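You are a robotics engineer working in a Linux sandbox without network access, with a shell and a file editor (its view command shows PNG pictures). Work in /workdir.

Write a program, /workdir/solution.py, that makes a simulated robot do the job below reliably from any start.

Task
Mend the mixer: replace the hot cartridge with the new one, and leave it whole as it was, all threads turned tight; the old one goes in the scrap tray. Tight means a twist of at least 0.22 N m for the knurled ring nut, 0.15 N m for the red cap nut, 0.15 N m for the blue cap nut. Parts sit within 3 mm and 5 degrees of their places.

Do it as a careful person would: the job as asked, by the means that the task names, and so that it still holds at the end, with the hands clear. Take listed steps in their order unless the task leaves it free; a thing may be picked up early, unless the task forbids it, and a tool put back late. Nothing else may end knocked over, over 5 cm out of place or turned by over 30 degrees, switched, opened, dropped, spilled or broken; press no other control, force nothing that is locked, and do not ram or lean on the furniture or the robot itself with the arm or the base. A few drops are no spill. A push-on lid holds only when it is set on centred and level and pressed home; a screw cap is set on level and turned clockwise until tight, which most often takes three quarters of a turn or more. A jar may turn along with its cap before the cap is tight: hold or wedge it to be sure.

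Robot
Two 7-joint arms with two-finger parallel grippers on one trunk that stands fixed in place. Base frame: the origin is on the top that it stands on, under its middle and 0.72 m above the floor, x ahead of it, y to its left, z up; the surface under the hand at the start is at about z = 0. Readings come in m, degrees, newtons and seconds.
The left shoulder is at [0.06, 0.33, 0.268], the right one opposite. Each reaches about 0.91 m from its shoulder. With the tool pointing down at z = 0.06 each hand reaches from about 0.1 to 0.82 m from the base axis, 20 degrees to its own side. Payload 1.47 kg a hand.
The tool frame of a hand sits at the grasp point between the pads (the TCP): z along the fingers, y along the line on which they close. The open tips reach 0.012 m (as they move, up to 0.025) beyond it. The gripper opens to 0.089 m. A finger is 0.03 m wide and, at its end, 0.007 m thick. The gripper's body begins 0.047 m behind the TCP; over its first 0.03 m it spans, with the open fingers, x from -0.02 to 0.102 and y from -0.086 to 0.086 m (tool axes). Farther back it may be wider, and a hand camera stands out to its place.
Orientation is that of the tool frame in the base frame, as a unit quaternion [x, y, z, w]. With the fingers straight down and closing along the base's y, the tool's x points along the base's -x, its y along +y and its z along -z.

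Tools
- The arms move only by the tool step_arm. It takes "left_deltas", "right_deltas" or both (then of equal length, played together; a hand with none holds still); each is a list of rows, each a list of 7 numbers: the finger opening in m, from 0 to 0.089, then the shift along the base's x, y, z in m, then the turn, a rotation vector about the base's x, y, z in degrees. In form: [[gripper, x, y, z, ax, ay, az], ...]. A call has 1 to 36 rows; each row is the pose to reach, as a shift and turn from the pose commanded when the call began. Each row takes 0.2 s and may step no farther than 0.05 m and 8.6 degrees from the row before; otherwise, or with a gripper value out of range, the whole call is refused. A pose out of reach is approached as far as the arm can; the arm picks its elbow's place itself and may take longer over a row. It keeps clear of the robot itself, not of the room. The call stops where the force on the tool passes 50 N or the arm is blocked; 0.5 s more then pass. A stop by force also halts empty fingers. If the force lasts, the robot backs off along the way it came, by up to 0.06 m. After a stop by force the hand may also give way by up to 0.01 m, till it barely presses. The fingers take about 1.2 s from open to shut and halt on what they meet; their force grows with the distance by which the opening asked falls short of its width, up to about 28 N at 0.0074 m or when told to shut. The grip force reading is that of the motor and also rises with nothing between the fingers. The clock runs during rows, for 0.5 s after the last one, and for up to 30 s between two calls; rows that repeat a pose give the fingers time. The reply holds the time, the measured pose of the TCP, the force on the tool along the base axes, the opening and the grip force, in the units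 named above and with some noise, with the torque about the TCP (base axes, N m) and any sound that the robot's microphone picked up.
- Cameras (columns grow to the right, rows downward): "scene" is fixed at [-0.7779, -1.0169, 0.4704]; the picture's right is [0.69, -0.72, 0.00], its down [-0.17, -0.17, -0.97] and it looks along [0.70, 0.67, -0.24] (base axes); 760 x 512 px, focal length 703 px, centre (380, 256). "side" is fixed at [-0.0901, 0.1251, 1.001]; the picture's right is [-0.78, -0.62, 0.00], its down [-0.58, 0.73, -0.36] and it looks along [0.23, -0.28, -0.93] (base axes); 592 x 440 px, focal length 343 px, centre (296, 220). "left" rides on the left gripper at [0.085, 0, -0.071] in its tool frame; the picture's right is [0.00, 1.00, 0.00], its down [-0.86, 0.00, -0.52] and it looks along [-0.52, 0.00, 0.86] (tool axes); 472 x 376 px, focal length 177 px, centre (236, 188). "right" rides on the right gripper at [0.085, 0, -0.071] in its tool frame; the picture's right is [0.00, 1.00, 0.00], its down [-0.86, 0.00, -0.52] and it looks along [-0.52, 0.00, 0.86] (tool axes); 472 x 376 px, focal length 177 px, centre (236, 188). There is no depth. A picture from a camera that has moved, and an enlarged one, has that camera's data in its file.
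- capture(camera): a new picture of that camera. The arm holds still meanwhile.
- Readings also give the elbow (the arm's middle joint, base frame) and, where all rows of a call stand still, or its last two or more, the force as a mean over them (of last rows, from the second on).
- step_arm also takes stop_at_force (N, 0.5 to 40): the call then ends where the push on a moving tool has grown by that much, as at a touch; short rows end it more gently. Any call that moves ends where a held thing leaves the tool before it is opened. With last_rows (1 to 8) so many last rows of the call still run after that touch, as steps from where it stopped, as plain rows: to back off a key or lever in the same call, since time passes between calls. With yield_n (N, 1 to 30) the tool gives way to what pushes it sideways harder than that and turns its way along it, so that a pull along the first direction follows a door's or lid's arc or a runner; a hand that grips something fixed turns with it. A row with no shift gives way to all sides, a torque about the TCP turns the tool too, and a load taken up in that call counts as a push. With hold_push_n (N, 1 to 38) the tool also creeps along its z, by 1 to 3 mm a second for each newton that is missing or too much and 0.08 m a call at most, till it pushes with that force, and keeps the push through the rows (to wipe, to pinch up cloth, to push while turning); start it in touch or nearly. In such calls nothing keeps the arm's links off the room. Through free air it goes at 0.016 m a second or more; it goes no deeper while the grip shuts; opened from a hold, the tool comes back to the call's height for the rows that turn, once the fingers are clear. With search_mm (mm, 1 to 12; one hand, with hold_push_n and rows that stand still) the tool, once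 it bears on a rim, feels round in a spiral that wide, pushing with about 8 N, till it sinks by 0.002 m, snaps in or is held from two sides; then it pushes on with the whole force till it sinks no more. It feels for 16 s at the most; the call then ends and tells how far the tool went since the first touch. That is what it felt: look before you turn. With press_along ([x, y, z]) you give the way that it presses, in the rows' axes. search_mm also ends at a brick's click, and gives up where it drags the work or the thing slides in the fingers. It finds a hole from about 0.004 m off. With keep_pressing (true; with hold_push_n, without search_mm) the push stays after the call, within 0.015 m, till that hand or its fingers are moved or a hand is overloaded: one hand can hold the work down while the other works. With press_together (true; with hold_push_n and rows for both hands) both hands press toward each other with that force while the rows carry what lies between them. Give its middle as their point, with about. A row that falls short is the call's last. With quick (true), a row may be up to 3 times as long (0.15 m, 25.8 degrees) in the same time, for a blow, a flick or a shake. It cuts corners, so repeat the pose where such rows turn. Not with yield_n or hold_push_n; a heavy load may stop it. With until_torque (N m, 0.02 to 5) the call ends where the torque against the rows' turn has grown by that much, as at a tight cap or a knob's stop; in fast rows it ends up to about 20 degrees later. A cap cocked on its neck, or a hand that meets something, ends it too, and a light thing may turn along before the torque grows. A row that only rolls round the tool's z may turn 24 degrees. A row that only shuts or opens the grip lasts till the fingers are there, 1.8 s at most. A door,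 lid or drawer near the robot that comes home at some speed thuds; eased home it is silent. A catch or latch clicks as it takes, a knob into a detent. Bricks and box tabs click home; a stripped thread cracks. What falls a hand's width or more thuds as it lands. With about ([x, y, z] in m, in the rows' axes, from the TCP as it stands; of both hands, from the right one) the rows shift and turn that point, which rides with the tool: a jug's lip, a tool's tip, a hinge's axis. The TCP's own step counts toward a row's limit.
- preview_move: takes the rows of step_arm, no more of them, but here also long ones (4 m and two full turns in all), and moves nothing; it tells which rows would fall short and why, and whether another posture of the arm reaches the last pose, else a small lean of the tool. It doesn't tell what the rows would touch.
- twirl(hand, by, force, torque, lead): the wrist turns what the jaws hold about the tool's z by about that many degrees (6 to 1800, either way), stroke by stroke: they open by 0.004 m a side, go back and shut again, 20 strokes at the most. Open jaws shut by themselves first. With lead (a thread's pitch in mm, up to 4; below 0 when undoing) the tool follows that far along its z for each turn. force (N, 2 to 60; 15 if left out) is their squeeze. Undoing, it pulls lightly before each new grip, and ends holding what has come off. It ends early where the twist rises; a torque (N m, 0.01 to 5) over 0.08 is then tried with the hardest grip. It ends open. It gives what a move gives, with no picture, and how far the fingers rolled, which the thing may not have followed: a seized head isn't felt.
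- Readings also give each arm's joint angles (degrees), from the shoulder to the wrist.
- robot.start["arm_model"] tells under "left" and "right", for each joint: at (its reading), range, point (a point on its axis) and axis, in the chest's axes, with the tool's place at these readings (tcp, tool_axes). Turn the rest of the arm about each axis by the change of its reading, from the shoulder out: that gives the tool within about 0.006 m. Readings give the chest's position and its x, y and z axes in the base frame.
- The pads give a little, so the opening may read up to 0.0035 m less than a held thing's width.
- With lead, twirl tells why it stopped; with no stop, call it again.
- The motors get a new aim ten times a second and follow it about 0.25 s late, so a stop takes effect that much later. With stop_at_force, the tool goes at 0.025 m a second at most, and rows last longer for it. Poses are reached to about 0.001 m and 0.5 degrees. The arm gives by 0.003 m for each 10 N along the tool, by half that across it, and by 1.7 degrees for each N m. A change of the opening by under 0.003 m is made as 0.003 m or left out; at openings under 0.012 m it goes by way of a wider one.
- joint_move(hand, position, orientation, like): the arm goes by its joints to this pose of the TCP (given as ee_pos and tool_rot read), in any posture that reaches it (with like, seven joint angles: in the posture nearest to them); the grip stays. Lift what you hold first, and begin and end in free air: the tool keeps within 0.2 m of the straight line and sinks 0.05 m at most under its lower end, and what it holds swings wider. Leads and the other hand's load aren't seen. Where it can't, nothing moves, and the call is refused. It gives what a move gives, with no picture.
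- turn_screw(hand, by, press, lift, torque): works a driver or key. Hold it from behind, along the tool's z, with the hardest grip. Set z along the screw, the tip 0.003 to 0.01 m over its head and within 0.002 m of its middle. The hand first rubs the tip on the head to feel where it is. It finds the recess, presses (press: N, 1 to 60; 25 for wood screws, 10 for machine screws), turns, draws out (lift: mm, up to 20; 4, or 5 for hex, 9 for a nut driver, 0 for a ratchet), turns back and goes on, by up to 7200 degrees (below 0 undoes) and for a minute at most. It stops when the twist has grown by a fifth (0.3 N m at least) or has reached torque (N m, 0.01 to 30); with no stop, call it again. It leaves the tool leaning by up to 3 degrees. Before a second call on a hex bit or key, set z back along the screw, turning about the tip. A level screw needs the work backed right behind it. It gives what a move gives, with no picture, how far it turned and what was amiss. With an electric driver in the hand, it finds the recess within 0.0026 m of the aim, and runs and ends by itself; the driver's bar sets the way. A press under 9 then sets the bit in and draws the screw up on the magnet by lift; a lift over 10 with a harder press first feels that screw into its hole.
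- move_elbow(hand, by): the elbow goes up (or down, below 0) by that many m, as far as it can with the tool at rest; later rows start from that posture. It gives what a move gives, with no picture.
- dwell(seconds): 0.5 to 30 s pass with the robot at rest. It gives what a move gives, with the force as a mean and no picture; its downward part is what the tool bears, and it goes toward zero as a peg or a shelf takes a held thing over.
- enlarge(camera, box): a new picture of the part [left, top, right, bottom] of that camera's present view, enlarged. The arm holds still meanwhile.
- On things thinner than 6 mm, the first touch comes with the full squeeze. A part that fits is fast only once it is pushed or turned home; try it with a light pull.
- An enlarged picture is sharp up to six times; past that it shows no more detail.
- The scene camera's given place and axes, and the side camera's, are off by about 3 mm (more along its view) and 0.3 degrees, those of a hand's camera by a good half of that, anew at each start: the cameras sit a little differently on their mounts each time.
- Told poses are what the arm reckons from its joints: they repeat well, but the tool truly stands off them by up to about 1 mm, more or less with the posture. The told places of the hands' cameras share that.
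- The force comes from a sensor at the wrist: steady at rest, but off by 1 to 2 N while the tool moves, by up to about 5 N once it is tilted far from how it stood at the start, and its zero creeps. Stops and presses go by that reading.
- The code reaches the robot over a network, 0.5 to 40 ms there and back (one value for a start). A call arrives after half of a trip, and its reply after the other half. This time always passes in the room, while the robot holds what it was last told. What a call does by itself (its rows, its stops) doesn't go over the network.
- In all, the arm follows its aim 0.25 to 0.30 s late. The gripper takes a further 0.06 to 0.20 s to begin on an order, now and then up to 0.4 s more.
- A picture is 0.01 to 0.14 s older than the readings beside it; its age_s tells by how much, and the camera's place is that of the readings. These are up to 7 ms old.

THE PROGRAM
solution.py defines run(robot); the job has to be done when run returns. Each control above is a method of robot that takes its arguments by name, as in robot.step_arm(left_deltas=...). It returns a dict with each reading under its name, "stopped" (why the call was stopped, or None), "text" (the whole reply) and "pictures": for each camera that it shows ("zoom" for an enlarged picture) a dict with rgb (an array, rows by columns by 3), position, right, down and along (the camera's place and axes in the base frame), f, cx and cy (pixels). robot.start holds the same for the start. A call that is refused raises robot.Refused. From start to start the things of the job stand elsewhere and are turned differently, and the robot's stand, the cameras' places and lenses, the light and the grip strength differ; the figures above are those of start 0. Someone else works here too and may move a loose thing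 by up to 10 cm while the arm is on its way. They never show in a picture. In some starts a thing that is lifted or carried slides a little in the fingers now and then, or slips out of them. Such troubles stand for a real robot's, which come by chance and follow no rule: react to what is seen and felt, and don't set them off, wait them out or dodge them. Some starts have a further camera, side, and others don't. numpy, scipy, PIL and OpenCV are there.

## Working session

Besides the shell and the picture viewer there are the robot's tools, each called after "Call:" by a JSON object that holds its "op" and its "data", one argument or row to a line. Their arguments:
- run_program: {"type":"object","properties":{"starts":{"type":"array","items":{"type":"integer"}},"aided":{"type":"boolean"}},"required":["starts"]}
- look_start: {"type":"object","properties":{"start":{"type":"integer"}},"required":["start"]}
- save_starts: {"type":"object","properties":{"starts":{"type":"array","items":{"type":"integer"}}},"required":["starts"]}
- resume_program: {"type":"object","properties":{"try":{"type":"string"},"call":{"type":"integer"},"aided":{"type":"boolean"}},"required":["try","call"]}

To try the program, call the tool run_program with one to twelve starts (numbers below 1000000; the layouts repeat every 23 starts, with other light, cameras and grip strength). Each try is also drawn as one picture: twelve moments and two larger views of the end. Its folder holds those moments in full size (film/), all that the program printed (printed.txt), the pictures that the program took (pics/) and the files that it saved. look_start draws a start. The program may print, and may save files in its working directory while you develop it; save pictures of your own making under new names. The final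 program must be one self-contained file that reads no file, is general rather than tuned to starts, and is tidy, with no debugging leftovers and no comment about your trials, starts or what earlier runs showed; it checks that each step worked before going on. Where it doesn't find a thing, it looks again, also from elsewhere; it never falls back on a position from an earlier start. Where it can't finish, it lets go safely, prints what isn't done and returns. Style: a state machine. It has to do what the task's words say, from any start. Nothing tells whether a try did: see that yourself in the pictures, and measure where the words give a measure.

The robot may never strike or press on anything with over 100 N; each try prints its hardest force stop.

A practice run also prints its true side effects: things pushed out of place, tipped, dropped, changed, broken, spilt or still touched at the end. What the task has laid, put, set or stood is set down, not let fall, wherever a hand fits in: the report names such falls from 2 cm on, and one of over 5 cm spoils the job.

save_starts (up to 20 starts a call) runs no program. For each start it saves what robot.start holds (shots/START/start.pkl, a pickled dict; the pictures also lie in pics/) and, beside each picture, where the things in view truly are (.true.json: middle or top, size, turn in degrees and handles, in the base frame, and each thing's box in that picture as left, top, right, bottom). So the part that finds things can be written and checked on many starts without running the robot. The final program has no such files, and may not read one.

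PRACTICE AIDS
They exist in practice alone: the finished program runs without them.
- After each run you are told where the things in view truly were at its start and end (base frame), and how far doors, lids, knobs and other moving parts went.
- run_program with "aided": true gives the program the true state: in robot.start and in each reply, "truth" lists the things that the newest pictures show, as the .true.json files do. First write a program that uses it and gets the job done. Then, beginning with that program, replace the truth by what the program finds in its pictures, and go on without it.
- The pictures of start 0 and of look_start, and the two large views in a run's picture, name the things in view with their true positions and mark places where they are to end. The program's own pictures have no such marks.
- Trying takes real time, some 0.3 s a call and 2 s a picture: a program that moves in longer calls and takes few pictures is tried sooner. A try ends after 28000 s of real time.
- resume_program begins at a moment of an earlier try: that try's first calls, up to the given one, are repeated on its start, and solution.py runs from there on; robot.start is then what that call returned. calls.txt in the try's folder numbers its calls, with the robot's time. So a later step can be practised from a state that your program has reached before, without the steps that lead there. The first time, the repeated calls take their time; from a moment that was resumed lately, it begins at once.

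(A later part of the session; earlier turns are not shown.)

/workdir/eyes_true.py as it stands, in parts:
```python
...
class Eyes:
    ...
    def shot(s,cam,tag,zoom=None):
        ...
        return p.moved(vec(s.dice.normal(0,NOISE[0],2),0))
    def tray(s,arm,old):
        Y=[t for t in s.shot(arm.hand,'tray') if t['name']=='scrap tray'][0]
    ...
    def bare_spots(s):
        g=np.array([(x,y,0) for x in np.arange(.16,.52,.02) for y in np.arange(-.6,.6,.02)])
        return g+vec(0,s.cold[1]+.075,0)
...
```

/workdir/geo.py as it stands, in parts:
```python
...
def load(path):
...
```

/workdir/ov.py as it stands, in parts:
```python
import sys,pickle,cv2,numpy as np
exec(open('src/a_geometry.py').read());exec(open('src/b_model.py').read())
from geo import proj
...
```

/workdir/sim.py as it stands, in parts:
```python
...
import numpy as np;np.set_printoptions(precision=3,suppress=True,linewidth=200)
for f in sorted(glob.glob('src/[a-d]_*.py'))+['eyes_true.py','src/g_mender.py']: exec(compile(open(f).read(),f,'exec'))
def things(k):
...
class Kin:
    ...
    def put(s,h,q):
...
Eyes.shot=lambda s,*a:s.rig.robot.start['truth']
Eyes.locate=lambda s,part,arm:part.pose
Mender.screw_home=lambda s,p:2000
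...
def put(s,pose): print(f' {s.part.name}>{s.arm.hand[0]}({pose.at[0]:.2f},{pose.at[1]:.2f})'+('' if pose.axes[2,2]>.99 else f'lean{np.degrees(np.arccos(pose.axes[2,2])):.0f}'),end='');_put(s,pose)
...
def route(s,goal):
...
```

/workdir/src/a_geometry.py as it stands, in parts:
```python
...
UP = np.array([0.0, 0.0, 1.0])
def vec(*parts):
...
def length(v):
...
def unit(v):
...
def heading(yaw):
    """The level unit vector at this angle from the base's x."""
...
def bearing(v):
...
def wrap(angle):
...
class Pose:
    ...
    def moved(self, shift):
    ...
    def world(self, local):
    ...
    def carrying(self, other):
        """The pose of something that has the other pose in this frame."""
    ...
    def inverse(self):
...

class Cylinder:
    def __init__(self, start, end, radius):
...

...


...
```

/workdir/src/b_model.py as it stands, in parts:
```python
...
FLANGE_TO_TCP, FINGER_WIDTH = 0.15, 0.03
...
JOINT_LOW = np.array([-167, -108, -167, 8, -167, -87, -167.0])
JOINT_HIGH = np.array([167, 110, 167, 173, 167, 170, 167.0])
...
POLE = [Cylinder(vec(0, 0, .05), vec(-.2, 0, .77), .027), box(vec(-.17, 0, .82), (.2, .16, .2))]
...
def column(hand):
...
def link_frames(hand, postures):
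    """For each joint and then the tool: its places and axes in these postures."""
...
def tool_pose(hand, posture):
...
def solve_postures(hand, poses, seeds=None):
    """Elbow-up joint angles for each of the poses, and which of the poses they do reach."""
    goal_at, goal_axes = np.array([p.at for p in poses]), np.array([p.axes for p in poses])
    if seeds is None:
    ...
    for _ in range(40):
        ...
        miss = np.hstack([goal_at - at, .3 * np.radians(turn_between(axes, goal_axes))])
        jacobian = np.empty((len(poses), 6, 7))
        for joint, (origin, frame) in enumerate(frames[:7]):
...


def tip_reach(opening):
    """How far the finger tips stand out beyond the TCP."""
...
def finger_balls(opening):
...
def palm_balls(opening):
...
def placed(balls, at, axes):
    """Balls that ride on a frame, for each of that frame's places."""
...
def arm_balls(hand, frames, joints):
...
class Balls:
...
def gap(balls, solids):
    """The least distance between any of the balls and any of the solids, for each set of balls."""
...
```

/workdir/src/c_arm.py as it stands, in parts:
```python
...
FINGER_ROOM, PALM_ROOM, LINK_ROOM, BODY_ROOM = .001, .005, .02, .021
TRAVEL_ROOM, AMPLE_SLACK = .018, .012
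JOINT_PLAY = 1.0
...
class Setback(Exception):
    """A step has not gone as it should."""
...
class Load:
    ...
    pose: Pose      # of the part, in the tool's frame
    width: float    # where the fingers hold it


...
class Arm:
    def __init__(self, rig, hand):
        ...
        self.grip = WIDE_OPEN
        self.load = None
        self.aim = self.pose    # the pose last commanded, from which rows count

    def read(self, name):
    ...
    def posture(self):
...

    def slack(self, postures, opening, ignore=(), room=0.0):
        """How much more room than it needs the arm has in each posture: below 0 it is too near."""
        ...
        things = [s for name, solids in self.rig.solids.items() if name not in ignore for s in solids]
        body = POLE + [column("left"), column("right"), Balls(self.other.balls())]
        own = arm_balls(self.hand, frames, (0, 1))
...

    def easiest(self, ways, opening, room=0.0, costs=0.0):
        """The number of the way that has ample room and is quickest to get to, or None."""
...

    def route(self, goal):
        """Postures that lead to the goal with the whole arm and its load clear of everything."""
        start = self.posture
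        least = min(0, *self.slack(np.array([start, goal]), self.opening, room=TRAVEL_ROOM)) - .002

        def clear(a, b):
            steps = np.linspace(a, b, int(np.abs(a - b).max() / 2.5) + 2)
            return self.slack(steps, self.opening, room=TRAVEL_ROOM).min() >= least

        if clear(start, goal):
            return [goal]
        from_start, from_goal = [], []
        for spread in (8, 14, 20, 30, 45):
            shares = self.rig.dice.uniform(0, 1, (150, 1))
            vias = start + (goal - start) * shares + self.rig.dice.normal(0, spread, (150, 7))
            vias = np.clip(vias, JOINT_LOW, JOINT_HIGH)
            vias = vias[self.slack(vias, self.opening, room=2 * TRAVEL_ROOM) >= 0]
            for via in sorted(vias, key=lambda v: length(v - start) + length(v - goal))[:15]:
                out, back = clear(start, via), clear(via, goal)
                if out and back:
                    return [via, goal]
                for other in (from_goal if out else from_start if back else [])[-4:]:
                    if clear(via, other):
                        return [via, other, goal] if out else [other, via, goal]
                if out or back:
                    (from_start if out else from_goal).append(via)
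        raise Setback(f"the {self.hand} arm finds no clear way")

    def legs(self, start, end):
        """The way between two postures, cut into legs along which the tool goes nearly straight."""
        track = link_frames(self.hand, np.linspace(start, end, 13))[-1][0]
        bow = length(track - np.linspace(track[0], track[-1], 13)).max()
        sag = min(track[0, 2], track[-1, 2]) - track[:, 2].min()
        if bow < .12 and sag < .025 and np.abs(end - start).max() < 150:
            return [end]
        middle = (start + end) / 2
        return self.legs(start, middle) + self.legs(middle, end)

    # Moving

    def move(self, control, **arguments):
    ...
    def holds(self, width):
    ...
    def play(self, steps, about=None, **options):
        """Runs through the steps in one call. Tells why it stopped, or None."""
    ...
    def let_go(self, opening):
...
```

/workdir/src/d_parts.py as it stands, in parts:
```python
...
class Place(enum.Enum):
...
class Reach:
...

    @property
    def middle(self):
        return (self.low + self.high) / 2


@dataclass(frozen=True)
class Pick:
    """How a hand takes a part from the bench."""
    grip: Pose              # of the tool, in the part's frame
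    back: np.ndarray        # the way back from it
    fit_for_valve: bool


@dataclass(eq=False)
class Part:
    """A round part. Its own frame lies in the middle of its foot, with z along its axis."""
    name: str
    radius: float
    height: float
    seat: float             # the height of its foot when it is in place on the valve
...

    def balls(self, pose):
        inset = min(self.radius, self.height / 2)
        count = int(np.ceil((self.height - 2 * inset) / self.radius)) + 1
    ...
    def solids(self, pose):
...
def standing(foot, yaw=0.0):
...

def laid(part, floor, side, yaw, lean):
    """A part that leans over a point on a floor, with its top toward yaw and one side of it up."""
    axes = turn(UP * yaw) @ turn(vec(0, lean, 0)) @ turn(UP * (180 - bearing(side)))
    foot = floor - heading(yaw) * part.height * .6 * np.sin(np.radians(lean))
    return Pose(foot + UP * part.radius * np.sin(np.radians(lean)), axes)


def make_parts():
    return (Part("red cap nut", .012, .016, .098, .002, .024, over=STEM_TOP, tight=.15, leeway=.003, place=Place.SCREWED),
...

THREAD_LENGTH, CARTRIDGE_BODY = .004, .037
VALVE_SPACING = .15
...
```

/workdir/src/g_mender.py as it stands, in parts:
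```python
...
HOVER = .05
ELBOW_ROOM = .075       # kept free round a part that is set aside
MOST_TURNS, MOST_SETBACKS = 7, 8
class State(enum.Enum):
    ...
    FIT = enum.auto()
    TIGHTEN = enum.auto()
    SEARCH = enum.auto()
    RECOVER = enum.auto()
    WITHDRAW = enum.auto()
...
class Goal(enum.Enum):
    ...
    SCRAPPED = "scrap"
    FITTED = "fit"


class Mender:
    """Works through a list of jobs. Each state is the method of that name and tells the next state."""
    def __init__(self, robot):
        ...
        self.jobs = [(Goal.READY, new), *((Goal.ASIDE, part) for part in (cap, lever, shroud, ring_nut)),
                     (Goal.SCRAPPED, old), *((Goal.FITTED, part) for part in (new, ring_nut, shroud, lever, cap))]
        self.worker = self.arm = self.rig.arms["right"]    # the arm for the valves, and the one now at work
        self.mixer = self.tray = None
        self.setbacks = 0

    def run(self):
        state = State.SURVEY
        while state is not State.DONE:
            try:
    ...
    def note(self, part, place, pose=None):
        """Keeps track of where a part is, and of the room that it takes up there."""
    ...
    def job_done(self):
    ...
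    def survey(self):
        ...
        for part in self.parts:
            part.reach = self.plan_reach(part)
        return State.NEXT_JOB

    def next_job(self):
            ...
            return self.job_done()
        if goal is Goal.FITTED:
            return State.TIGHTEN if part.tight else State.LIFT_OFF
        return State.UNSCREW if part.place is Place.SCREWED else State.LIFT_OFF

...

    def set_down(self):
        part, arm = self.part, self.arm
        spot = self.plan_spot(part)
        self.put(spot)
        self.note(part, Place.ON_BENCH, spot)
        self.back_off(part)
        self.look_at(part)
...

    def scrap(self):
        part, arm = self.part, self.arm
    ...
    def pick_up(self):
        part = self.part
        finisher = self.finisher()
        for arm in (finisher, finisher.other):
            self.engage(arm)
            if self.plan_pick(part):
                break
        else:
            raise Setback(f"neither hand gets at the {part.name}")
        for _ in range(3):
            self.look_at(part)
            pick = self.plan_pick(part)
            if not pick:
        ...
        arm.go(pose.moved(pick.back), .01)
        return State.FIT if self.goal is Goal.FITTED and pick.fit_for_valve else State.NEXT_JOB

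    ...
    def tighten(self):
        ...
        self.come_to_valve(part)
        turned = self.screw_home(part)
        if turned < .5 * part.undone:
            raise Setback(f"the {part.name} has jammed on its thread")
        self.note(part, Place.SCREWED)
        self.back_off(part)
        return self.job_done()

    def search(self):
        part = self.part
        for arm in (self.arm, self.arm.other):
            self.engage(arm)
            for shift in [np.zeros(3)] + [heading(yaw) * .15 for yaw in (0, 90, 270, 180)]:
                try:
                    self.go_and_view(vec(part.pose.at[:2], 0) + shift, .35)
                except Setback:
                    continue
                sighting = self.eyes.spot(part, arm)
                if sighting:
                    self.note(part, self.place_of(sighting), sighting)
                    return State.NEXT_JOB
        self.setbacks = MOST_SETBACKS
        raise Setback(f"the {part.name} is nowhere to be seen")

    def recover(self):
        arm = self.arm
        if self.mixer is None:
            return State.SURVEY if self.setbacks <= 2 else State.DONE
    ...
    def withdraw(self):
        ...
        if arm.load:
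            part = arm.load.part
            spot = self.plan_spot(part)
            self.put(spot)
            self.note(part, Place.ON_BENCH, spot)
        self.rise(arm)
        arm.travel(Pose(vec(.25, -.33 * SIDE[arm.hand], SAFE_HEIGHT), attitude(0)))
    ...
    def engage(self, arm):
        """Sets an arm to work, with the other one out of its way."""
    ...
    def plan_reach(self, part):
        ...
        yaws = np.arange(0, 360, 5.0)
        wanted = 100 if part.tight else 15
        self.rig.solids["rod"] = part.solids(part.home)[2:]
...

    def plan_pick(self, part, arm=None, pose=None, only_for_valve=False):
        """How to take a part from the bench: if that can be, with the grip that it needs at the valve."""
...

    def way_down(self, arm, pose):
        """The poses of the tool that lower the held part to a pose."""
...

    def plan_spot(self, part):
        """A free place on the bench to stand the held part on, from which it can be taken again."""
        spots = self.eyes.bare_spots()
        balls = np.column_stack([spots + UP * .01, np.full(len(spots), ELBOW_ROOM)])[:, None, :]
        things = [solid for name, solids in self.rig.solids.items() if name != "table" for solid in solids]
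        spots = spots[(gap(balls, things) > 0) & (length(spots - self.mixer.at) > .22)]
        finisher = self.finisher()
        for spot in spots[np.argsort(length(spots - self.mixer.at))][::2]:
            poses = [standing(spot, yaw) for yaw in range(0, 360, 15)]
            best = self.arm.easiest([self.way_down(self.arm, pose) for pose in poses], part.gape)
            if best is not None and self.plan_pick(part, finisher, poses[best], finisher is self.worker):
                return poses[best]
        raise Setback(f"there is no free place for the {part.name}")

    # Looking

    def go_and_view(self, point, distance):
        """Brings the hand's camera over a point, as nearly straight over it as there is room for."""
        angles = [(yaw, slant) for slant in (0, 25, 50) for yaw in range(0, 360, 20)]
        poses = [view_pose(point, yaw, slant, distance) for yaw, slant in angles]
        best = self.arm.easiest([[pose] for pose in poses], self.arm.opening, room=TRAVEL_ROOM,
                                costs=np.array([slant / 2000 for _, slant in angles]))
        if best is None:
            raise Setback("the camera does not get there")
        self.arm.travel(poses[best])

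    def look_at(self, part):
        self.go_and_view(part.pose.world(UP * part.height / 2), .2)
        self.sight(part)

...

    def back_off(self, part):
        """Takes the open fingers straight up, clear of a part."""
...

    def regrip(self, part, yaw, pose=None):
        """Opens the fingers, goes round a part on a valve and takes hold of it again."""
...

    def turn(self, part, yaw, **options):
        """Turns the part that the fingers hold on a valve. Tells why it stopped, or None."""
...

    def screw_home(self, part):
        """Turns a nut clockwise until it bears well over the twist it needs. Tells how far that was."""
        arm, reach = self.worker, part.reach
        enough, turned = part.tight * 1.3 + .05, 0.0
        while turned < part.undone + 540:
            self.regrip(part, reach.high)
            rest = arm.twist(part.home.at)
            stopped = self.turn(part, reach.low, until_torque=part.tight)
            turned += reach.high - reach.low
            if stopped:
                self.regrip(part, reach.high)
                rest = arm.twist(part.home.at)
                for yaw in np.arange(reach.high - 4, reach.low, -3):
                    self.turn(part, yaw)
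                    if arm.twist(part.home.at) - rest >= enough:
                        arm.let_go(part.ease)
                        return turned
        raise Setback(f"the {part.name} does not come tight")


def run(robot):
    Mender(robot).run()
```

```bash
cd /workdir && cp -r src v/src_ctx3 && python3 - <<'E'
def sub(f,a,b,n=1):
    s=open(f).read();assert s.count(a)>=1,(f,a[:60]);open(f,'w').write(s.replace(a,b) if n==0 else s.replace(a,b,n))
def between(f,a,b,new):
    s=open(f).read();i=s.index(a);j=s.index(b,i);open(f,'w').write(s[:i]+new+s[j:])
A='src/c_arm.py';P='src/d_parts.py';M='src/g_mender.py'
between(A,'    def route(self, goal):','    def legs(','''    def route(self, goal):
        """Postures that lead to the goal, clear of everything. A load is kept as low as it can be."""
        ends = link_frames(self.hand, np.array([self.posture, goal]))[-1][0]
        for headroom in (.025, .08, 1) if self.load else (1,):
            way = self.route_under(ends[:, 2].max() + headroom, goal)
            if way:
                return way
        raise Setback(f"the {self.hand} arm finds no clear way")

    def route_under(self, ceiling, goal):
        start, dice = self.posture, self.rig.dice
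        least = min(0, *self.slack(np.array([start, goal]), self.opening, room=TRAVEL_ROOM)) - .002

        def low(postures):
            return link_frames(self.hand, postures)[-1][0][:, 2] < ceiling

        def clear(a, b):
            steps = np.linspace(a, b, int(np.abs(a - b).max() / 2.5) + 2)
            return low(steps).all() and self.slack(steps, self.opening, room=TRAVEL_ROOM).min() >= least

        if clear(start, goal):
            return [goal]
        from_start, from_goal = [], []
        for spread in (6, 10, 14, 20, 30, 45):
            vias = start + (goal - start) * dice.uniform(0, 1, (1500, 1)) + dice.normal(0, spread, (1500, 7))
            vias = np.clip(vias, JOINT_LOW, JOINT_HIGH)
            vias = vias[low(vias)][:200]
            vias = vias[self.slack(vias, self.opening, room=1.5 * TRAVEL_ROOM) >= 0] if len(vias) else []
            for via in sorted(vias, key=lambda v: length(v - start) + length(v - goal))[:15]:
                out, back = clear(start, via), clear(via, goal)
                if out and back:
                    return [via, goal]
                for other in (from_goal if out else from_start if back else [])[-4:]:
                    if clear(via, other):
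                        return [via, other, goal] if out else [other, via, goal]
                if out or back:
                    (from_start if out else from_goal).append(via)
        return None

''')
sub(P,'''    def balls(self, pose):
        inset''','''    @property
    def steady(self):
        """How far it may lean when it is let go, and still settle on its foot."""
        return 30.0 if self.height < 2 * self.radius else 0.0

    def turning_grip(self, up, next_up, share, roll):
        """A grip for turning it from one side up to another: the hand lies between the two, by
        share, and the finger tips reach as deep as the bench lets them both before and after."""
        across = unit(np.cross(up, next_up))
        back = turn(across * np.degrees(np.arccos(up @ next_up)) * share) @ up
        axes = np.column_stack([np.cross(back, across), across, -back]) @ turn(UP * roll)
        floors = [self.hold if side[2] > .99 else TIP_ROOM + min(0, side[2] * self.height)
                  - self.radius * length(side[:2]) for side in (up, next_up)]
        levels = floors + FINGER_WIDTH / 2 * np.abs(np.array([up, next_up]) @ axes[:, 0])
        tips = np.linalg.solve([up, next_up, across], vec(levels, 0))
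        return Pose(tips + back * tip_reach(self.width), axes)

    def balls(self, pose):
        inset''')
sub(P,'THREAD_LENGTH, CARTRIDGE_BODY = .004, .037','THREAD_LENGTH, CARTRIDGE_BODY, TIP_ROOM = .004, .037, .0025')
between(P,'def laid(','def make_parts','''def laid(part, floor, side, yaw, lean):
    """A part that leans over a point on a floor, with its top toward yaw and one side of it up."""
    axes = turn(UP * yaw) @ turn(vec(0, lean, 0)) @ turn(UP * (180 - bearing(side)))
    foot = floor - heading(yaw) * part.height / 2 * np.sin(np.radians(lean))
    return Pose(foot + UP * part.radius * np.sin(np.radians(lean)), axes)


''')
sub(P,'''    width: float    # where the fingers hold it
''' if 0 else '''class Pick:
    """How a hand takes a part from the bench."""
    grip: Pose              # of the tool, in the part's frame
    back: np.ndarray        # the way back from it
    fit_for_valve: bool
''','''class Pick:
    """How a hand takes a part from the bench."""
    grip: Pose              # of the tool, in the part's frame
    back: np.ndarray        # the way back from it
    use: "Use"


class Use(enum.IntEnum):
    """What a grip is good for, the best first."""
    FIT = enum.auto()       # putting the part on the valve
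    STAND = enum.auto()     # standing it on its foot
    SHIFT = enum.auto()     # laying it where it is easier to get at
''')
between(M,'    def plan_pick(','    def way_down(','''    def grips(self, part, pose, use):
        """The grips on a part that are good for a use, each with its cost."""
        yaws, up = np.arange(0, 360, 10.0), pose.axes[2]
        if up[2] > .7:
            if use is Use.FIT:
                return [(part.grip(yaw, part.reach.tilt), 0) for yaw in ([part.reach.middle] if part.rod else yaws)]
            return [(part.grip(yaw, tilt), tilt / 10000) for yaw in yaws for tilt in (0, 20, 40) if use is Use.STAND]
        if use is Use.FIT or use is Use.STAND and up[2] < -.7:
            return []
        if up[2] < -.7:
            return [(part.turning_grip(up, heading(yaw), .5, roll), 0) for yaw in yaws for roll in (0, 180)]
        next_up = turn(unit(np.cross(UP, up)) * part.steady) @ UP
        shares = (.5, .4, .3, .2) if use is Use.STAND else (0, .2, -.15, -.3)
        return [(part.turning_grip(up, next_up, share, roll), rank / 500)
                for rank, share in enumerate(shares) for roll in (0, 180)]

    def plan_pick(self, part, arm, pose, uses=tuple(Use)):
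        """How an arm takes a part from the bench, with a grip for the best use that there is room for."""
        for use in uses:
            grips = self.grips(part, pose, use) if use is not Use.FIT or arm is self.worker else []
            picks = [(Pick(grip, back, use), cost) for grip, cost in grips
                     for back in (UP * HOVER, pose.carrying(grip).axes[:, 2] * -HOVER)]
            ways = [[pose.carrying(pick.grip).moved(pick.back * share) for share in (1, .5, 0)] for pick, _ in picks]
            best = arm.easiest(ways, part.gape, costs=np.array([cost for _, cost in picks])) if picks else None
            if best is not None:
                return picks[best][0]
        return None

    def plan_work_zone(self):
        """The room that the working hand sweeps at the valve."""
        poses = [pose.carrying(part.grip(yaw, part.reach.tilt)) for part in self.parts
                 for pose in (part.home, part.lifted) for yaw in np.linspace(part.reach.low, part.reach.high, 5)]
        frames = link_frames(self.worker.hand, solve_postures(self.worker.hand, poses)[0])
        hand = np.vstack([finger_balls(.05)[::4], palm_balls(.05)])
        balls = np.concatenate([placed(hand, *frames[-1]), arm_balls(self.worker.hand, frames, (4, 5))], axis=1)
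        return Balls(balls.reshape(-1, 4))

    def out_of_the_way(self, part, pose):
        return gap(part.balls(pose), [self.work_zone]) > TRAVEL_ROOM + .01

    def stands_ready(self, part):
        """Whether a part stands out of the way of the work, and where the working hand can take it."""
        return self.out_of_the_way(part, part.pose) and self.plan_pick(part, self.worker, part.pose, [Use.FIT])

''')
between(M,'    def plan_spot(','    # Looking','''    def plan_spot(self, part):
        """A free place on the bench for the held part, from which it can be taken on: how to put it
        there, on its foot if the grip allows, and how it will then rest."""
        arm, finisher = self.arm, self.finisher()
        spots = self.eyes.bare_spots()
        balls = np.column_stack([spots + UP * .01, np.full(len(spots), ELBOW_ROOM + part.radius)])[:, None, :]
        things = [solid for name, solids in self.rig.solids.items() if name != "table" for solid in solids]
        spots = spots[gap(balls, things) > 0]
        spots = spots[np.argsort(length(spots - self.mixer.at) + length(spots - vec(arm.aim.at[:2], 0)))]
        grip = arm.load.pose.inverse()
        side = grip.axes @ (vec(0, 0, -1) if abs(grip.axes[2, 2]) < .99 else vec(1, 0, 0))
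        on_foot = (finisher, [Use.FIT if finisher is self.worker else Use.STAND])
        for lean, (taker, uses) in ((0, on_foot), (part.steady, on_foot), (90, (arm, [Use.STAND]))):
            tool = laid(part, np.zeros(3), side, 0, lean).carrying(grip)
            if tool.axes[2, 2] > -.25 or gap(placed(finger_balls(part.gape), tool.at[None], tool.axes[None])[0],
                                             self.rig.solids["table"]) < FINGER_ROOM:
                continue
            for spot in spots[::2][:60]:
                poses = [laid(part, spot, side, yaw, lean) for yaw in range(0, 360, 15)]
                poses = [pose for pose in poses if self.out_of_the_way(part, pose)]
                best = arm.easiest([self.way_down(arm, pose) for pose in poses], part.gape) if poses else None
                if best is None:
                    continue
                rest = poses[best] if lean > 45 else standing(spot, bearing(poses[best].axes[:, 0]))
                if self.plan_pick(part, taker, rest, uses):
                    return poses[best], rest
        raise Setback(f"there is no free place for the {part.name}")

''')
between(M,'    def set_down(self):','    def scrap(','''    def set_down(self):
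        self.park()
        self.look_at(self.part)
        return State.NEXT_JOB

''')
sub(M,'''            part = arm.load.part
            spot = self.plan_spot(part)
            self.put(spot)
            self.note(part, Place.ON_BENCH, spot)
''','''            self.park()
''')
sub(M,'''    def back_off(self, part):''','''    def park(self):
        part = self.arm.load.part
        pose, rest = self.plan_spot(part)
        self.put(pose)
        self.note(part, Place.ON_BENCH, rest)
        self.back_off(part)

    def back_off(self, part):''')
between(M,'        finisher = self.finisher()\n        for arm in (finisher','        for _ in range(3):','''        finisher = self.finisher()
        for uses in ([Use.FIT, Use.STAND], [Use.SHIFT]):
            arm = next((arm for arm in (finisher, finisher.other) if self.could_pick(part, arm, uses)), None)
            if arm:
                break
        else:
            raise Setback(f"neither hand gets at the {part.name}")
        self.engage(arm)
''')
sub(M,'pick = self.plan_pick(part)','pick = self.plan_pick(part, arm, part.pose)')
sub(M,'pick.fit_for_valve else','pick.use is Use.FIT else')
sub(M,'''    def plan_work_zone(self):''','''    def could_pick(self, part, arm, uses):
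        """Whether an arm could take a part from the bench, once the other one is out of its way."""
        arm.alone = True
        pick = self.plan_pick(part, arm, part.pose, uses)
        arm.alone = False
        return pick is not None

    def plan_work_zone(self):''')
sub(A,'''        self.load = None
        self.aim''','''        self.load = None
        self.alone = False      # whether to plan as if the other arm were not there
        self.aim''')
sub(A,'''body = POLE + [column("left"), column("right"), Balls(self.other.balls())]''','''body = POLE + [column("left"), column("right"), Balls(self.other.balls()[:2 if self.alone else None])]''')
sub(M,'''            part.reach = self.plan_reach(part)
''','''            part.reach = self.plan_reach(part)
        self.work_zone = self.plan_work_zone()
''')
sub(M,'self.mixer = self.tray = None','self.mixer = self.tray = self.work_zone = None')
sub(M,'ELBOW_ROOM = .075 ','ELBOW_ROOM = .04  ')
sub(M,'wanted = 100 if part.tight else 15','wanted = 100 if part.tight else 30 if part.rod else 15')
# lever alignment and twist
sub(M,'''    TIGHTEN = enum.auto()
''','''    TIGHTEN = enum.auto()
    ALIGN = enum.auto()
''')
sub(M,'''    FITTED = "fit"
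''','''    FITTED = "fit"
    ALIGNED = "straighten"
''')
sub(M,'''(Goal.SCRAPPED, old), *((Goal.FITTED, part) for part in (new, ring_nut, shroud, lever, cap))]''','''(Goal.SCRAPPED, old), *((Goal.FITTED, part) for part in (new, ring_nut, shroud, lever)),
                     (Goal.ALIGNED, lever), (Goal.FITTED, cap), (Goal.ALIGNED, lever)]''')
sub(M,'''        if goal is Goal.FITTED:
            return State.TIGHTEN if part.tight else State.LIFT_OFF
''','''        if goal is Goal.ALIGNED:
            return State.ALIGN
        if goal is Goal.FITTED and part.tight and part.place is Place.ON_VALVE:
            return State.TIGHTEN
''')
between(M,'        turned = self.screw_home(part)','    def search(self):','''        turned = self.screw_home(part)
        self.note(part, Place.SCREWED)
        self.back_off(part)
        if turned < .5 * part.undone:
            part.undone = 1.0
            raise Setback(f"the {part.name} has jammed on its thread")
        part.undone = 0.0
        return self.job_done()

    def align(self):
        lever, cap = self.part, self.parts[0]
        for attempt in range(5):
            askew = wrap(self.eyes.rod_yaw(lever, self.worker) - bearing(lever.home.axes[:, 0]))
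            if abs(askew) < (3.5 if cap.place is Place.SCREWED else 2):
                if attempt and cap.place is Place.SCREWED:
                    self.note(cap, Place.ON_VALVE)
                    self.jobs.append((Goal.FITTED, cap))
                return self.job_done()
            self.come_to_valve(lever)
            self.regrip(lever, lever.reach.middle)
            self.turn(lever, lever.reach.middle - np.clip(askew, -15, 15))
            self.worker.let_go(lever.ease)
            self.back_off(lever)
        raise Setback("the lever does not stay straight")

''')
between(M,'    def screw_home(','\n\ndef run(','''    def screw_home(self, part):
        """Turns a nut clockwise until it bears well over the twist it needs. Tells how far that was."""
        reach, turned, last = part.reach, 0.0, 0.0
        while turned < part.undone + 540:
            self.regrip(part, reach.high)
            turned += reach.high - reach.low
            if self.turn(part, reach.low, until_torque=part.tight):
                twist = self.wrench(part, part.tight * 1.5 + .03)
                if twist >= part.tight * 1.5 + .03 or min(twist, last) >= part.tight * 1.15:
                    self.worker.let_go(part.ease)
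                    return turned
                last = twist
        raise Setback(f"the {part.name} does not come tight")

    def wrench(self, part, enough):
        """Takes a new grip on a nut and turns it little by little. Tells the greatest twist it bore."""
        arm, most = self.worker, 0.0
        self.go_round(part, part.reach.high, part.home)
        rest = arm.twist(part.home.at)
        self.regrip(part, part.reach.high)
        for yaw in np.arange(part.reach.high - 3, part.reach.low, -3):
            self.turn(part, yaw)
            most = max(most, arm.twist(part.home.at) - rest)
            if most >= enough:
                break
        return most
''')
between(M,'    def regrip(','    def turn(self, part','''    def go_round(self, part, yaw, pose, then=()):
        """Opens the fingers and takes them round a part on a valve, and then to further openings."""
        arm, opening = self.worker, max(self.worker.grip, part.ease)
        arc = self.arc(part, yaw, pose)
        steps = [(pose, opening) for pose in [arm.aim] + arc + arc[-1:]] + [(arc[-1], last) for last in then]
        if arm.play(steps, about=part.home.at + UP * part.hold):
            raise Setback(f"the hand met something at the {part.name}")

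    def regrip(self, part, yaw, pose=None):
        """Takes hold of a part on a valve anew, from the side of yaw."""
        self.go_round(part, yaw, pose or part.home, then=[0])
        if not self.worker.holds(part.width):
            raise Setback(f"the fingers did not close on the {part.name}")

''')
sub('eyes_true.py','    def tray(s,arm,old):','''    def rod_yaw(s,part,arm):
        t=[t for t in s.shot(arm.hand,'rod',(part.home.world(vec(.02,0,.009)),.055)) if t['name']=='tap lever' and length(vec(t['centre'])[:2]-part.home.at[:2])<.04][0]
        print('   rod',t['yaw']);return t['yaw']-90
    def tray(s,arm,old):''')
sub('sim.py','Eyes.locate=','Eyes.rod_yaw=lambda s,p,a:180\nEyes.locate=')
sub('eyes_true.py','np.arange(.16,.52,.02)','np.arange(.16,.44,.02)')
E
(V=w python3 sim.py 2 9 > v/simA.log 2>&1 &  V=w python3 sim.py 0 18 > v/simB.log 2>&1; wait); cut -c1-170 v/simA.log v/simB.log | grep -v free
```

```text
== 2
     LOAD red cap nut r vias 1 from [0.072 0.218 0.157] to [ 0.375 -0.119  0.081] maxz 0.16 x 0.07 0.37 len 0.51 dq [-46. -18.  -2.  37.  26. -23.  -8.]
     LOAD lever r vias 1 from [0.074 0.22  0.158] to [ 0.357 -0.2    0.082] maxz 0.16 x 0.07 0.36 len 0.53 dq [-64. -30.  -0.  48.  17. -16. -16.]SET_DOWN: there is no fr
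Not done: take off the shroud, which is in the hand.
Not done: take off the ring nut, which is screwed on the valve.
Not done: scrap the old cartridge, which is on the valve.
Not done: fit the new cartridge, which is on the bench.
Not done: fit the ring nut, which is screwed on the valve.
Not done: fit the shroud, which is in the hand.
Not done: fit the lever, which is on the bench.
Not done: straighten the lever, which is on the bench.
Not done: fit the red cap nut, which is on the bench.
Not done: straighten the lever, which is on the bench.
   time 66 moves 16
== 9
     LOAD new cartridge r vias 2 from [0.184 0.251 0.081] to [0.211 0.231 0.123] maxz 0.14 x 0.15 0.21 len 0.16 dq [ -18.  -42.    1.   82.   99.  -52. -138.]
     LOAD red cap nut r vias 1 from [0.072 0.218 0.157] to [0.23  0.31  0.081] maxz 0.16 x 0.07 0.23 len 0.22 dq [-16.  47.  -1. -67.  -9.  44. -50.]
     LOAD lever r vias 2 from [0.074 0.22  0.158] to [0.31  0.333 0.082] maxz 0.16 x 0.07 0.31 len 0.35 dq [  -5.   48.   -1.  -67.  -57.   29. -175.]
     LOAD shroud r vias 1 from [0.069 0.219 0.164] to [0.335 0.405 0.088] maxz 0.16 x 0.07 0.33 len 0.45 dq [ -15.   59.   -0.  -84.  -25.   23. -287.]
Not done: take off the ring nut, which is in the hand.
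Not done: scrap the old cartridge, which is on the valve.
Not done: fit the new cartridge, which is on the bench.
Not done: fit the ring nut, which is in the hand.
Not done: fit the shroud, which is on the bench.
Not done: fit the lever, which is on the bench.
Not done: straighten the lever, which is on the bench.
Not done: fit the red cap nut, which is on the bench.
Not done: straighten the lever, which is on the bench.
   time 71 moves 34
== 0
     LOAD new cartridge l vias 0 from [0.108 0.107 0.115] to [0.176 0.05  0.127] maxz 0.13 x 0.11 0.18 len 0.09 dq [ -8.   8.   0. -11.   6.  -1.   8.] red cap nut>l(0.20
     LOAD red cap nut l vias 1 from [ 0.065 -0.074  0.153] to [ 0.2   -0.07   0.077] maxz 0.15 x 0.07 0.20 len 0.16 dq [-19.  13.   0.   0.   0. -13.   6.] lever>l(0.22,0
     LOAD lever l vias 1 from [ 0.065 -0.074  0.154] to [0.22  0.01  0.078] maxz 0.15 x 0.07 0.22 len 0.20 dq [-26.   1.   0.  14.   0. -15.   4.] shroud>l(0.34,0.21)
     LOAD shroud l vias 1 from [ 0.065 -0.074  0.16 ] to [0.34  0.21  0.084] maxz 0.16 x 0.07 0.34 len 0.44 dq [-66.  -9.   0.  24.   0. -15. -24.] ring nut>l(0.28,0.31)
     LOAD ring nut l vias 1 from [ 0.067 -0.079  0.157] to [0.285 0.31  0.081] maxz 0.16 x 0.07 0.31 len 0.53 dq [-83. -27.   0.  41.  -2. -14.  -8.]
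     LOAD old cartridge l vias 0 from [ 0.065 -0.074  0.15 ] to [ 0.257 -0.326  0.155] maxz 0.17 x 0.07 0.26 len 0.32 dq [-18.  40.   0. -50.  14.  -7. 105.] old cartridg
     LOAD old cartridge l vias 1 from [ 0.257 -0.326  0.155] to [ 0.227 -0.421  0.099] maxz 0.16 x 0.23 0.27 len 0.14 dq [  11.   19.   -5.    6.  -11.  -68. -139.]
     LOAD new cartridge l vias 1 from [0.16  0.05  0.123] to [ 0.065 -0.074  0.15 ] maxz 0.17 x 0.07 0.16 len 0.19 dq [  19.   19.    0.  -22.    0.    3. -104.]
     LOAD ring nut l vias 1 from [0.285 0.31  0.081] to [ 0.067 -0.079  0.157] maxz 0.16 x 0.07 0.31 len 0.52 dq [ 84.  27.   0. -41.   1.  14.   4.]
     LOAD shroud l vias 2 from [0.34  0.21  0.084] to [ 0.065 -0.074  0.16 ] maxz 0.16 x 0.07 0.34 len 0.55 dq [ 66.   9.   0. -24.  -0.  15. -79.]
     LOAD lever l vias 1 from [0.22  0.01  0.078] to [ 0.065 -0.074  0.154] maxz 0.15 x 0.07 0.22 len 0.21 dq [ 26.  -1.   0. -14.   0.  15.  -4.]
     LOAD red cap nut l vias 1 from [ 0.2   -0.07   0.077] to [ 0.065 -0.074  0.153] maxz 0.15 x 0.07 0.20 len 0.17 dq [ 19. -13.   0.  -0.   0.  13. -81.]The mixer is me
   time 24 moves 59
== 18
PICK_UP: neither hand gets at the new cartridge
PICK_UP: neither hand gets at the new cartridge
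PICK_UP: neither hand gets at the new cartridge
PICK_UP: neither hand gets at the new cartridge
PICK_UP: neither hand gets at the new cartridge
PICK_UP: neither hand gets at the new cartridge
PICK_UP: neither hand gets at the new cartridge
PICK_UP: neither hand gets at the new cartridge
Not done: stand ready the new cartridge, which is on the bench.
Not done: take off the red cap nut, which is screwed on the valve.
Not done: take off the lever, which is on the valve.
Not done: take off the shroud, which is on the valve.
Not done: take off the ring nut, which is screwed on the valve.
Not done: scrap the old cartridge, which is on the valve.
Not done: fit the new cartridge, which is on the bench.
Not done: fit the ring nut, which is screwed on the valve.
Not done: fit the shroud, which is on the valve.
Not done: fit the lever, which is on the valve.
Not done: straighten the lever, which is on the valve.
Not done: fit the red cap nut, which is screwed on the valve.
Not done: straighten the lever, which is on the valve.
   time 7 moves 7
```

```bash
cd /workdir && cat > t4.py <<'E'
import sys
ks=sys.argv[1:];sys.argv=sys.argv[:1]
exec(open('sim.py').read())
for k in map(int,ks):
    R=Kin(k);m=R.m=Mender(R);m.survey();p=m.parts[-1];print(k,p.pose.at,p.pose.axes[:,2])
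    for arm in m.rig.arms.values():
        arm.alone=True
        for h,w in((.02,.02),(.062,.008)):
          for roll in(0,180):
            for side in (-20,0,20):
              row=[]
              for t in range(-60,61,10):
                ax=p.pose.axes[:,2];back=turn(ax*side)@(UP*np.cos(np.radians(t))+ax*np.sin(np.radians(t)));across=unit(np.cross(back,ax))
                A=np.column_stack([np.cross(back,across),across,-back])@turn(UP*roll)
                tip=p.pose.world(UP*h);tip[2]=.0025+.015*abs(A[2,0])+.02*abs(A[2,1])
                g=Pose(tip+back*tip_reach(w),A)
                q,ok=solve_postures(arm.hand,[g])
                row.append('  . ' if not ok[0] else f'{arm.slack(q,w+.012,ignore=["table",p.name])[0]*1000:4.0f}')
              print(arm.hand[0],h,f'{roll:3d} {side:3d}',' '.join(row))
E
python3 t4.py 18 19
```

```text
18 [0.211 0.379 0.01 ] [-0.999 -0.035  0.   ]
l 0.02   0 -20  -91  -50  -20   -5    4   .    .    .    .    .    .    .    . 
l 0.02   0   0  -79  -35  -21   -3    1   .    .    .    .    .    .    .    . 
l 0.02   0  20  -70  -32  -16   -2   -2  -23   .    .    .    .    .    .    . 
l 0.02 180 -20  -91  -50   -6    4   -1   .    .    .    .    .    .    .    . 
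l 0.02 180   0  -79  -33   -1    0   .    .    .    .    .    .    .    .    . 
l 0.02 180  20  -70  -22   -3   -2   -2  -23   .    .    .    .    .    .    . 
l 0.062   0 -20  -58  -16    6   .    .    .    .    .    .    .    .    .    . 
l 0.062   0   0  -45   -2    5   .    .    .    .    .    .    .    .    .    . 
l 0.062   0  20  -36    2    6   22  -23   .    .    .    .    .    .    .    . 
l 0.062 180 -20  -58  -16    6   .    .    .    .    .    .    .    .    .    . 
l 0.062 180   0  -45    1   16   .    .    .    .    .    .    .    .    .   -74
l 0.062 180  20  -36   11   18   21  -23   .    .    .    .    .    .    .   -57
r 0.02   0 -20   .    .   -25   -5    4    4    3  -18  -57  -83  -97  -89  -77
r 0.02   0   0   .    .    .    .    .    .     2  -35  -75  -97  -89  -94  -67
r 0.02   0  20   .    .    .    .    .    .    .    .    .    .    .    .    . 
r 0.02 180 -20   .    .   -25    4   -1  -24  -44  -59  -64  -83  -97  -89  -77
r 0.02 180   0   .    .    .    .    .    .   -25  -36  -75  -97  -89  -94  -67
r 0.02 180  20   .    .    .    .    .    .    .    .    .    .    .    .    . 
r 0.062   0 -20   .    .     6   19    7  -14  -35  -56  -75  -84  -74  -80  -71
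r 0.062   0   0   .    .    .    .    .    -7  -32  -74 -110  -81  -95  -74  -74
r 0.062   0  20   .    .    .    .    .    .    .    .    .    .    .    .    . 
r 0.062 180 -20   .    .     6  -19  -43  -66  -79  -73  -75  -84  -74  -80  -76
r 0.062 180   0   .    .    .    .    .   -38  -42  -74 -110  -81  -95  -74  -74
r 0.062 180  20   .    .    .    .    .    .    .    .    .    .    .    .    . 
19 [0.213 0.416 0.01 ] [-1.  0.  0.]
l 0.02   0 -20  -59  -18   -3   -3   -2   .    .    .    .    .    .    .    . 
l 0.02   0   0  -47   -4   -3   -3   .    .    .    .    .    .    .    .    . 
l 0.02   0  20  -38   -4   -3   -3   -2   -2  -29   .    .    .    .    .    . 
l 0.02 180 -20  -59  -18   -3   -3   -2   .    .    .    .    .    .    .    . 
l 0.02 180   0  -47   -2   -3   -3   .    .    .    .    .    .    .    .    . 
l 0.02 180  20  -38   -4   -3   -3   -2   -2  -29   .    .    .    .    .   -10
l 0.062   0 -20  -26    9    7   .    .    .    .    .    .    .    .    .    . 
l 0.062   0   0  -14    9    7   21   28   .    .    .    .    .    .    .    . 
l 0.062   0  20   -4    9    7   21   25  -27   .    .    .    .    .    .    . 
l 0.062 180 -20  -26   10   -3   .    .    .    .    .    .    .    .    .   -52
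l 0.062 180   0  -14   14   18   21   .    .    .    .    .    .    .    .   -32
l 0.062 180  20   -4   10   15   21   25  -27   .    .    .    .    .    .    . 
r 0.02   0 -20   .    .    .    -3   -2   -2   -1  -33  -83  -98  -82  -96  -55
r 0.02   0   0   .    .    .    .    .    .    .    .    .    .    .    .    . 
r 0.02   0  20   .    .    .    .    .    .    .    .    .    .    .    .    . 
r 0.02 180 -20   .    .    .    -3   -2  -10  -22  -33  -83  -98  -82  -96  -55
r 0.02 180   0   .    .    .    .    .    .    .    .    .    .    .    .    . 
r 0.02 180  20   .    .    .    .    .    .    .    .    .    .    .    .    . 
r 0.062   0 -20   .    .    .    21   13   -6  -27  -73 -105  -79  -96  -60   . 
r 0.062   0   0   .    .    .    .    .    .    .    .    .    .    .    .    . 
r 0.062   0  20   .    .    .    .    .    .    .    .    .    .    .    .    . 
r 0.062 180 -20   .    .    .    -9  -27  -38  -38  -73 -105  -79  -96  -60   . 
r 0.062 180   0   .    .    .    .    .    .    .    .    .    .    .    .    . 
r 0.062 180  20   .    .    .    .    .    .    .    .    .    .    .    .    . 
```

```bash
cd /workdir && cat > ed.py <<'E'
def sub(f,a,b,n=1):
    s=open(f).read();assert s.count(a)>=1,(f,a[:60]);open(f,'w').write(s.replace(a,b) if n==0 else s.replace(a,b,n))
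def between(f,a,b,new):
    s=open(f).read();i=s.index(a);j=s.index(b,i);open(f,'w').write(s[:i]+new+s[j:])
G='src/a_geometry.py';B='src/b_model.py';A='src/c_arm.py';P='src/d_parts.py';V='src/e_vision.py';M='src/g_mender.py'
E
python3 - <<'E'
from ed import *
between(A,'    def slack(self, postures','    def easiest(','''    def obstacles(self, ignore, room):
        """The things on the bench and the robot's body. The other arm counts where room is asked for."""
        things = [solid for name, solids in self.rig.solids.items() if name not in ignore for solid in solids]
        return things, POLE + [column("left"), column("right"), Balls(self.other.balls()[:None if room else 2])]

    def hand_slack(self, at, axes, opening, ignore=(), room=0.0):
        """How much more room than it needs the hand has in each pose: below 0 it is too near."""
        things, body = self.obstacles(ignore, room)
        tips = finger_balls(opening)
        if self.load and room:
            tips = np.vstack([tips, self.load.part.balls(self.load.pose)])
        fingers, palm = placed(tips, at, axes), placed(palm_balls(opening), at, axes)
        return np.min([gap(fingers, things) - max(FINGER_ROOM, room), gap(palm, things) - max(PALM_ROOM, room),
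                       gap(np.hstack([fingers[:, ::3], palm]), body) - BODY_ROOM - room / 2], axis=0)

    def link_slack(self, postures, opening, ignore=(), room=0.0):
        """The same for the links of the arm in each posture."""
        things, body = self.obstacles(ignore, room)
        frames = link_frames(self.hand, postures)
        links, own = arm_balls(self.hand, frames, (2, 3, 4, 5)), arm_balls(self.hand, frames, (0, 1))
        outer = np.hstack([placed(palm_balls(opening), *frames[-1]), links[:, -8:]])
        folded = length(outer[:, :, None, :3] - own[:, None, :, :3]) - outer[:, :, None, 3] - own[:, None, :, 3]
        return np.min([gap(links, things) - LINK_ROOM, gap(links, body) - BODY_ROOM - room / 2,
                       folded.min(axis=(1, 2)) - BODY_ROOM], axis=0)

    def slack(self, postures, opening, room=0.0):
        return np.minimum(self.hand_slack(*link_frames(self.hand, postures)[-1], opening, room=room),
                          self.link_slack(postures, opening, room=room))

    def slack_along(self, ways, opening, ignore=(), room=0.0):
        """The least slack on each of several ways (lists of poses), and the posture at each one's start.

        Joints need some play too, a degree of which counts as a millimetre.
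        """
        slack, postures = np.ones(len(ways)), np.zeros((len(ways), 7))
        for check_links in (False, True):
            for step in reversed(range(len(ways[0]))):
                left = np.flatnonzero(slack >= 0)
                poses = [ways[k][step] for k in left]
                if not poses:
                    break
                if check_links:
                    postures[left], reached = solve_postures(self.hand, poses)
                    play = np.minimum(postures[left] - JOINT_LOW, JOINT_HIGH - postures[left]).min(axis=1)
                    found = np.minimum(np.where(reached, (play - JOINT_PLAY) / 1000, -1),
                                       self.link_slack(postures[left], opening, ignore, room))
                else:
                    found = self.hand_slack(*stacked(poses), opening, ignore, room)
                slack[left] = np.minimum(slack[left], found)
        return slack, postures

''')
sub(A,'''        self.alone = False      # whether to plan as if the other arm were not there
''','')
sub(G,'''class Cylinder:''','''def stacked(poses):
    return np.array([pose.at for pose in poses]), np.array([pose.axes for pose in poses])


class Cylinder:''')
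sub(B,'np.array([p.at for p in poses]), np.array([p.axes for p in poses])','stacked(poses)')
sub(B,'''        jacobian = np.empty''','''        if length(miss).max() < 2e-5:
            break
        jacobian = np.empty''')
between(M,'    def could_pick(','    def plan_work_zone','')
sub(M,'self.could_pick(part, arm, uses)','self.plan_pick(part, arm, part.pose, uses)')
sub(M,'(0, .2, -.15, -.3)','(0, .2, -.2, -.35, -.45)')
sub(P,'''        tips = np.linalg.solve''','''        levels[1] += 2 * self.radius * max(0, -back @ next_up)
        tips = np.linalg.solve''')
sub(M,'for spot in spots[::2][:60]:','for spot in spots[::2]:')
sub(M,'''        on_foot = (finisher, [Use.FIT if finisher is self.worker else Use.STAND])
        for lean, (taker, uses) in ((0, on_foot), (part.steady, on_foot), (90, (arm, [Use.STAND]))):''','''        for lean in (0, part.steady, 90):
            use = Use.FIT if finisher is self.worker and lean < 45 else Use.STAND''')
sub(M,'self.plan_pick(part, taker, rest, uses)','self.plan_pick(part, finisher, rest, [use])')
sub(M,'gap(placed(finger_balls(part.gape), tool.at[None], tool.axes[None])[0],\n                                             self.rig.solids["table"]) < FINGER_ROOM:','placed(finger_balls(part.gape), *stacked([tool]))[0, :, 2].min() < .0045:')
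E
(V=w python3 sim.py 2 9 > v/simA.log 2>&1 &  V=w python3 sim.py 19 18 > v/simB.log 2>&1; wait); cut -c1-230 v/simA.log v/simB.log | grep -v "free [lr]" | sed -E 's/ dq \[[^]]*\]//'
```

```text
== 2
     LOAD red cap nut r vias 1 from [0.072 0.218 0.157] to [ 0.375 -0.119  0.081] maxz 0.16 x 0.07 0.37 len 0.51
     LOAD lever r vias 1 from [0.074 0.22  0.158] to [ 0.357 -0.2    0.082] maxz 0.16 x 0.07 0.36 len 0.53 shroud>r(0.44,-0.19)
     LOAD shroud r vias 2 from [0.069 0.219 0.164] to [ 0.435 -0.195  0.088] maxz 0.18 x 0.07 0.43 len 0.62
     LOAD ring nut r vias 1 from [0.07  0.22  0.158] to [ 0.247 -0.288  0.082] maxz 0.16 x 0.07 0.29 len 0.60
     LOAD old cartridge r vias 0 from [0.07  0.22  0.154] to [ 0.22  -0.066  0.229] maxz 0.23 x 0.07 0.22 len 0.34 old cartridge>r(0.24,-0.18)lean45
     LOAD old cartridge r vias 0 from [ 0.22  -0.066  0.229] to [ 0.23  -0.129  0.121] maxz 0.23 x 0.22 0.23 len 0.13
     LOAD new cartridge r vias 1 from [0.239 0.248 0.124] to [0.07  0.22  0.154] maxz 0.15 x 0.07 0.27 len 0.25
     LOAD ring nut r vias 0 from [ 0.247 -0.289  0.082] to [0.07  0.22  0.158] maxz 0.16 x 0.07 0.30 len 0.62
     LOAD shroud r vias 2 from [ 0.444 -0.196  0.088] to [0.069 0.219 0.164] maxz 0.16 x 0.07 0.44 len 0.60
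     LOAD lever r vias 1 from [ 0.357 -0.2    0.082] to [0.074 0.22  0.158] maxz 0.16 x 0.07 0.36 len 0.53
     LOAD red cap nut r vias 1 from [ 0.385 -0.119  0.081] to [0.072 0.218 0.157] maxz 0.16 x 0.07 0.39 len 0.54The mixer is mended.
   time 29 moves 56
== 9
     LOAD new cartridge r vias 2 from [0.184 0.251 0.081] to [0.211 0.231 0.123] maxz 0.14 x 0.15 0.21 len 0.16
     LOAD red cap nut r vias 1 from [0.072 0.218 0.157] to [0.23  0.31  0.081] maxz 0.16 x 0.07 0.23 len 0.22
     LOAD lever r vias 2 from [0.074 0.22  0.158] to [0.31  0.333 0.082] maxz 0.16 x 0.07 0.31 len 0.35
     LOAD shroud r vias 1 from [0.069 0.219 0.164] to [0.335 0.405 0.088] maxz 0.16 x 0.07 0.33 len 0.45
     LOAD ring nut r vias 1 from [0.07  0.22  0.158] to [ 0.247 -0.288  0.082] maxz 0.16 x 0.07 0.28 len 0.60
     LOAD old cartridge r vias 0 from [0.07  0.22  0.154] to [ 0.22  -0.066  0.229] maxz 0.23 x 0.07 0.22 len 0.34 old cartridge>r(0.24,-0.18)lean45
     LOAD old cartridge r vias 0 from [ 0.22  -0.066  0.229] to [ 0.23  -0.129  0.121] maxz 0.23 x 0.22 0.23 len 0.13
     LOAD new cartridge r vias 1 from [0.208 0.25  0.127] to [0.07  0.22  0.154] maxz 0.16 x 0.07 0.21 len 0.17
     LOAD ring nut r vias 1 from [ 0.247 -0.289  0.082] to [0.07  0.22  0.158] maxz 0.16 x 0.07 0.28 len 0.59
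     LOAD shroud r vias 1 from [0.322 0.396 0.085] to [0.069 0.219 0.164] maxz 0.17 x 0.07 0.32 len 0.39
     LOAD lever r vias 2 from [0.291 0.338 0.077] to [0.074 0.22  0.158] maxz 0.16 x 0.07 0.29 len 0.42
     LOAD red cap nut r vias 1 from [0.23  0.31  0.081] to [0.072 0.218 0.157] maxz 0.16 x 0.07 0.23 len 0.22The mixer is mended.
   time 18 moves 71
== 19
     LOAD new cartridge l vias 0 from [0.156 0.416 0.081] to [0.185 0.221 0.081] maxz 0.08 x 0.16 0.19 len 0.20
PICK_UP: the right arm finds no clear way
PICK_UP: the right arm finds no clear way
PICK_UP: the right arm finds no clear way
PICK_UP: the right arm finds no clear way
PICK_UP: the right arm finds no clear way
PICK_UP: the right arm finds no clear way
PICK_UP: the right arm finds no clear way
PICK_UP: the right arm finds no clear way

Not done: take off the red cap nut, which is screwed on the valve.
Not done: take off the lever, which is on the valve.
Not done: take off the shroud, which is on the valve.
Not done: take off the ring nut, which is screwed on the valve.
Not done: scrap the old cartridge, which is on the valve.
Not done: fit the new cartridge, which is on the bench.
Not done: fit the ring nut, which is screwed on the valve.
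Not done: fit the shroud, which is on the valve.
Not done: fit the lever, which is on the valve.
Not done: straighten the lever, which is on the valve.
Not done: fit the red cap nut, which is screwed on the valve.
Not done: straighten the lever, which is on the valve.
   time 92 moves 23
== 18
     LOAD new cartridge l vias 0 from [0.154 0.377 0.081] to [0.187 0.237 0.081] maxz 0.08 x 0.15 0.19 len 0.14
PICK_UP: the right arm finds no clear way
PICK_UP: the right arm finds no clear way
PICK_UP: the right arm finds no clear way
PICK_UP: the right arm finds no clear way
PICK_UP: the right arm finds no clear way
PICK_UP: the right arm finds no clear way
PICK_UP: the right arm finds no clear way
PICK_UP: the right arm finds no clear way

Not done: take off the red cap nut, which is screwed on the valve.
Not done: take off the lever, which is on the valve.
Not done: take off the shroud, which is on the valve.
Not done: take off the ring nut, which is screwed on the valve.
Not done: scrap the old cartridge, which is on the valve.
Not done: fit the new cartridge, which is on the bench.
Not done: fit the ring nut, which is screwed on the valve.
Not done: fit the shroud, which is on the valve.
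Not done: fit the lever, which is on the valve.
Not done: straighten the lever, which is on the valve.
Not done: fit the red cap nut, which is screwed on the valve.
Not done: straighten the lever, which is on the valve.
   time 93 moves 24
```

```bash
cd /workdir && cat > t4.py <<'E'
import sys
ks=sys.argv[1:];sys.argv=sys.argv[:1]
exec(open('sim.py').read())
_r=Arm.route
def r2(s,goal):
    try: return _r(s,goal)
    except Setback:
        print('\nFAIL',s.posture,goal,tool_pose(s.hand,goal).at,tool_pose(s.hand,goal).axes[:,2],s.slack(np.linspace(s.posture,goal,20),s.opening,room=TRAVEL_ROOM),R.m.part.pose.at,R.m.part.pose.axes[:,2]);raise SystemExit
Arm.route=r2
for k in map(int,ks):
    R=Kin(k);m=R.m=Mender(R);m.run()
E
python3 t4.py 18
```

```text
 new cartridge>l(0.23,0.28)lean90
FAIL [-160.      25.       0.      70.       0.      85.      22.834] [ 75.837  13.695  -0.    115.11   -0.     51.195  -4.163] [0.185 0.166 0.139] [ 0.  0. -1.] [ 0.006 -0.107 -0.201 -0.271 -0.342 -0.381 -0.388 -0.363 -0.306 -0.222 -0.114 -0.081 -0.121 -0.129 -0.106 -0.054 -0.052 -0.056 -0.017  0.051] [0.228 0.278 0.01 ] [-0.707 -0.707  0.   ]
```

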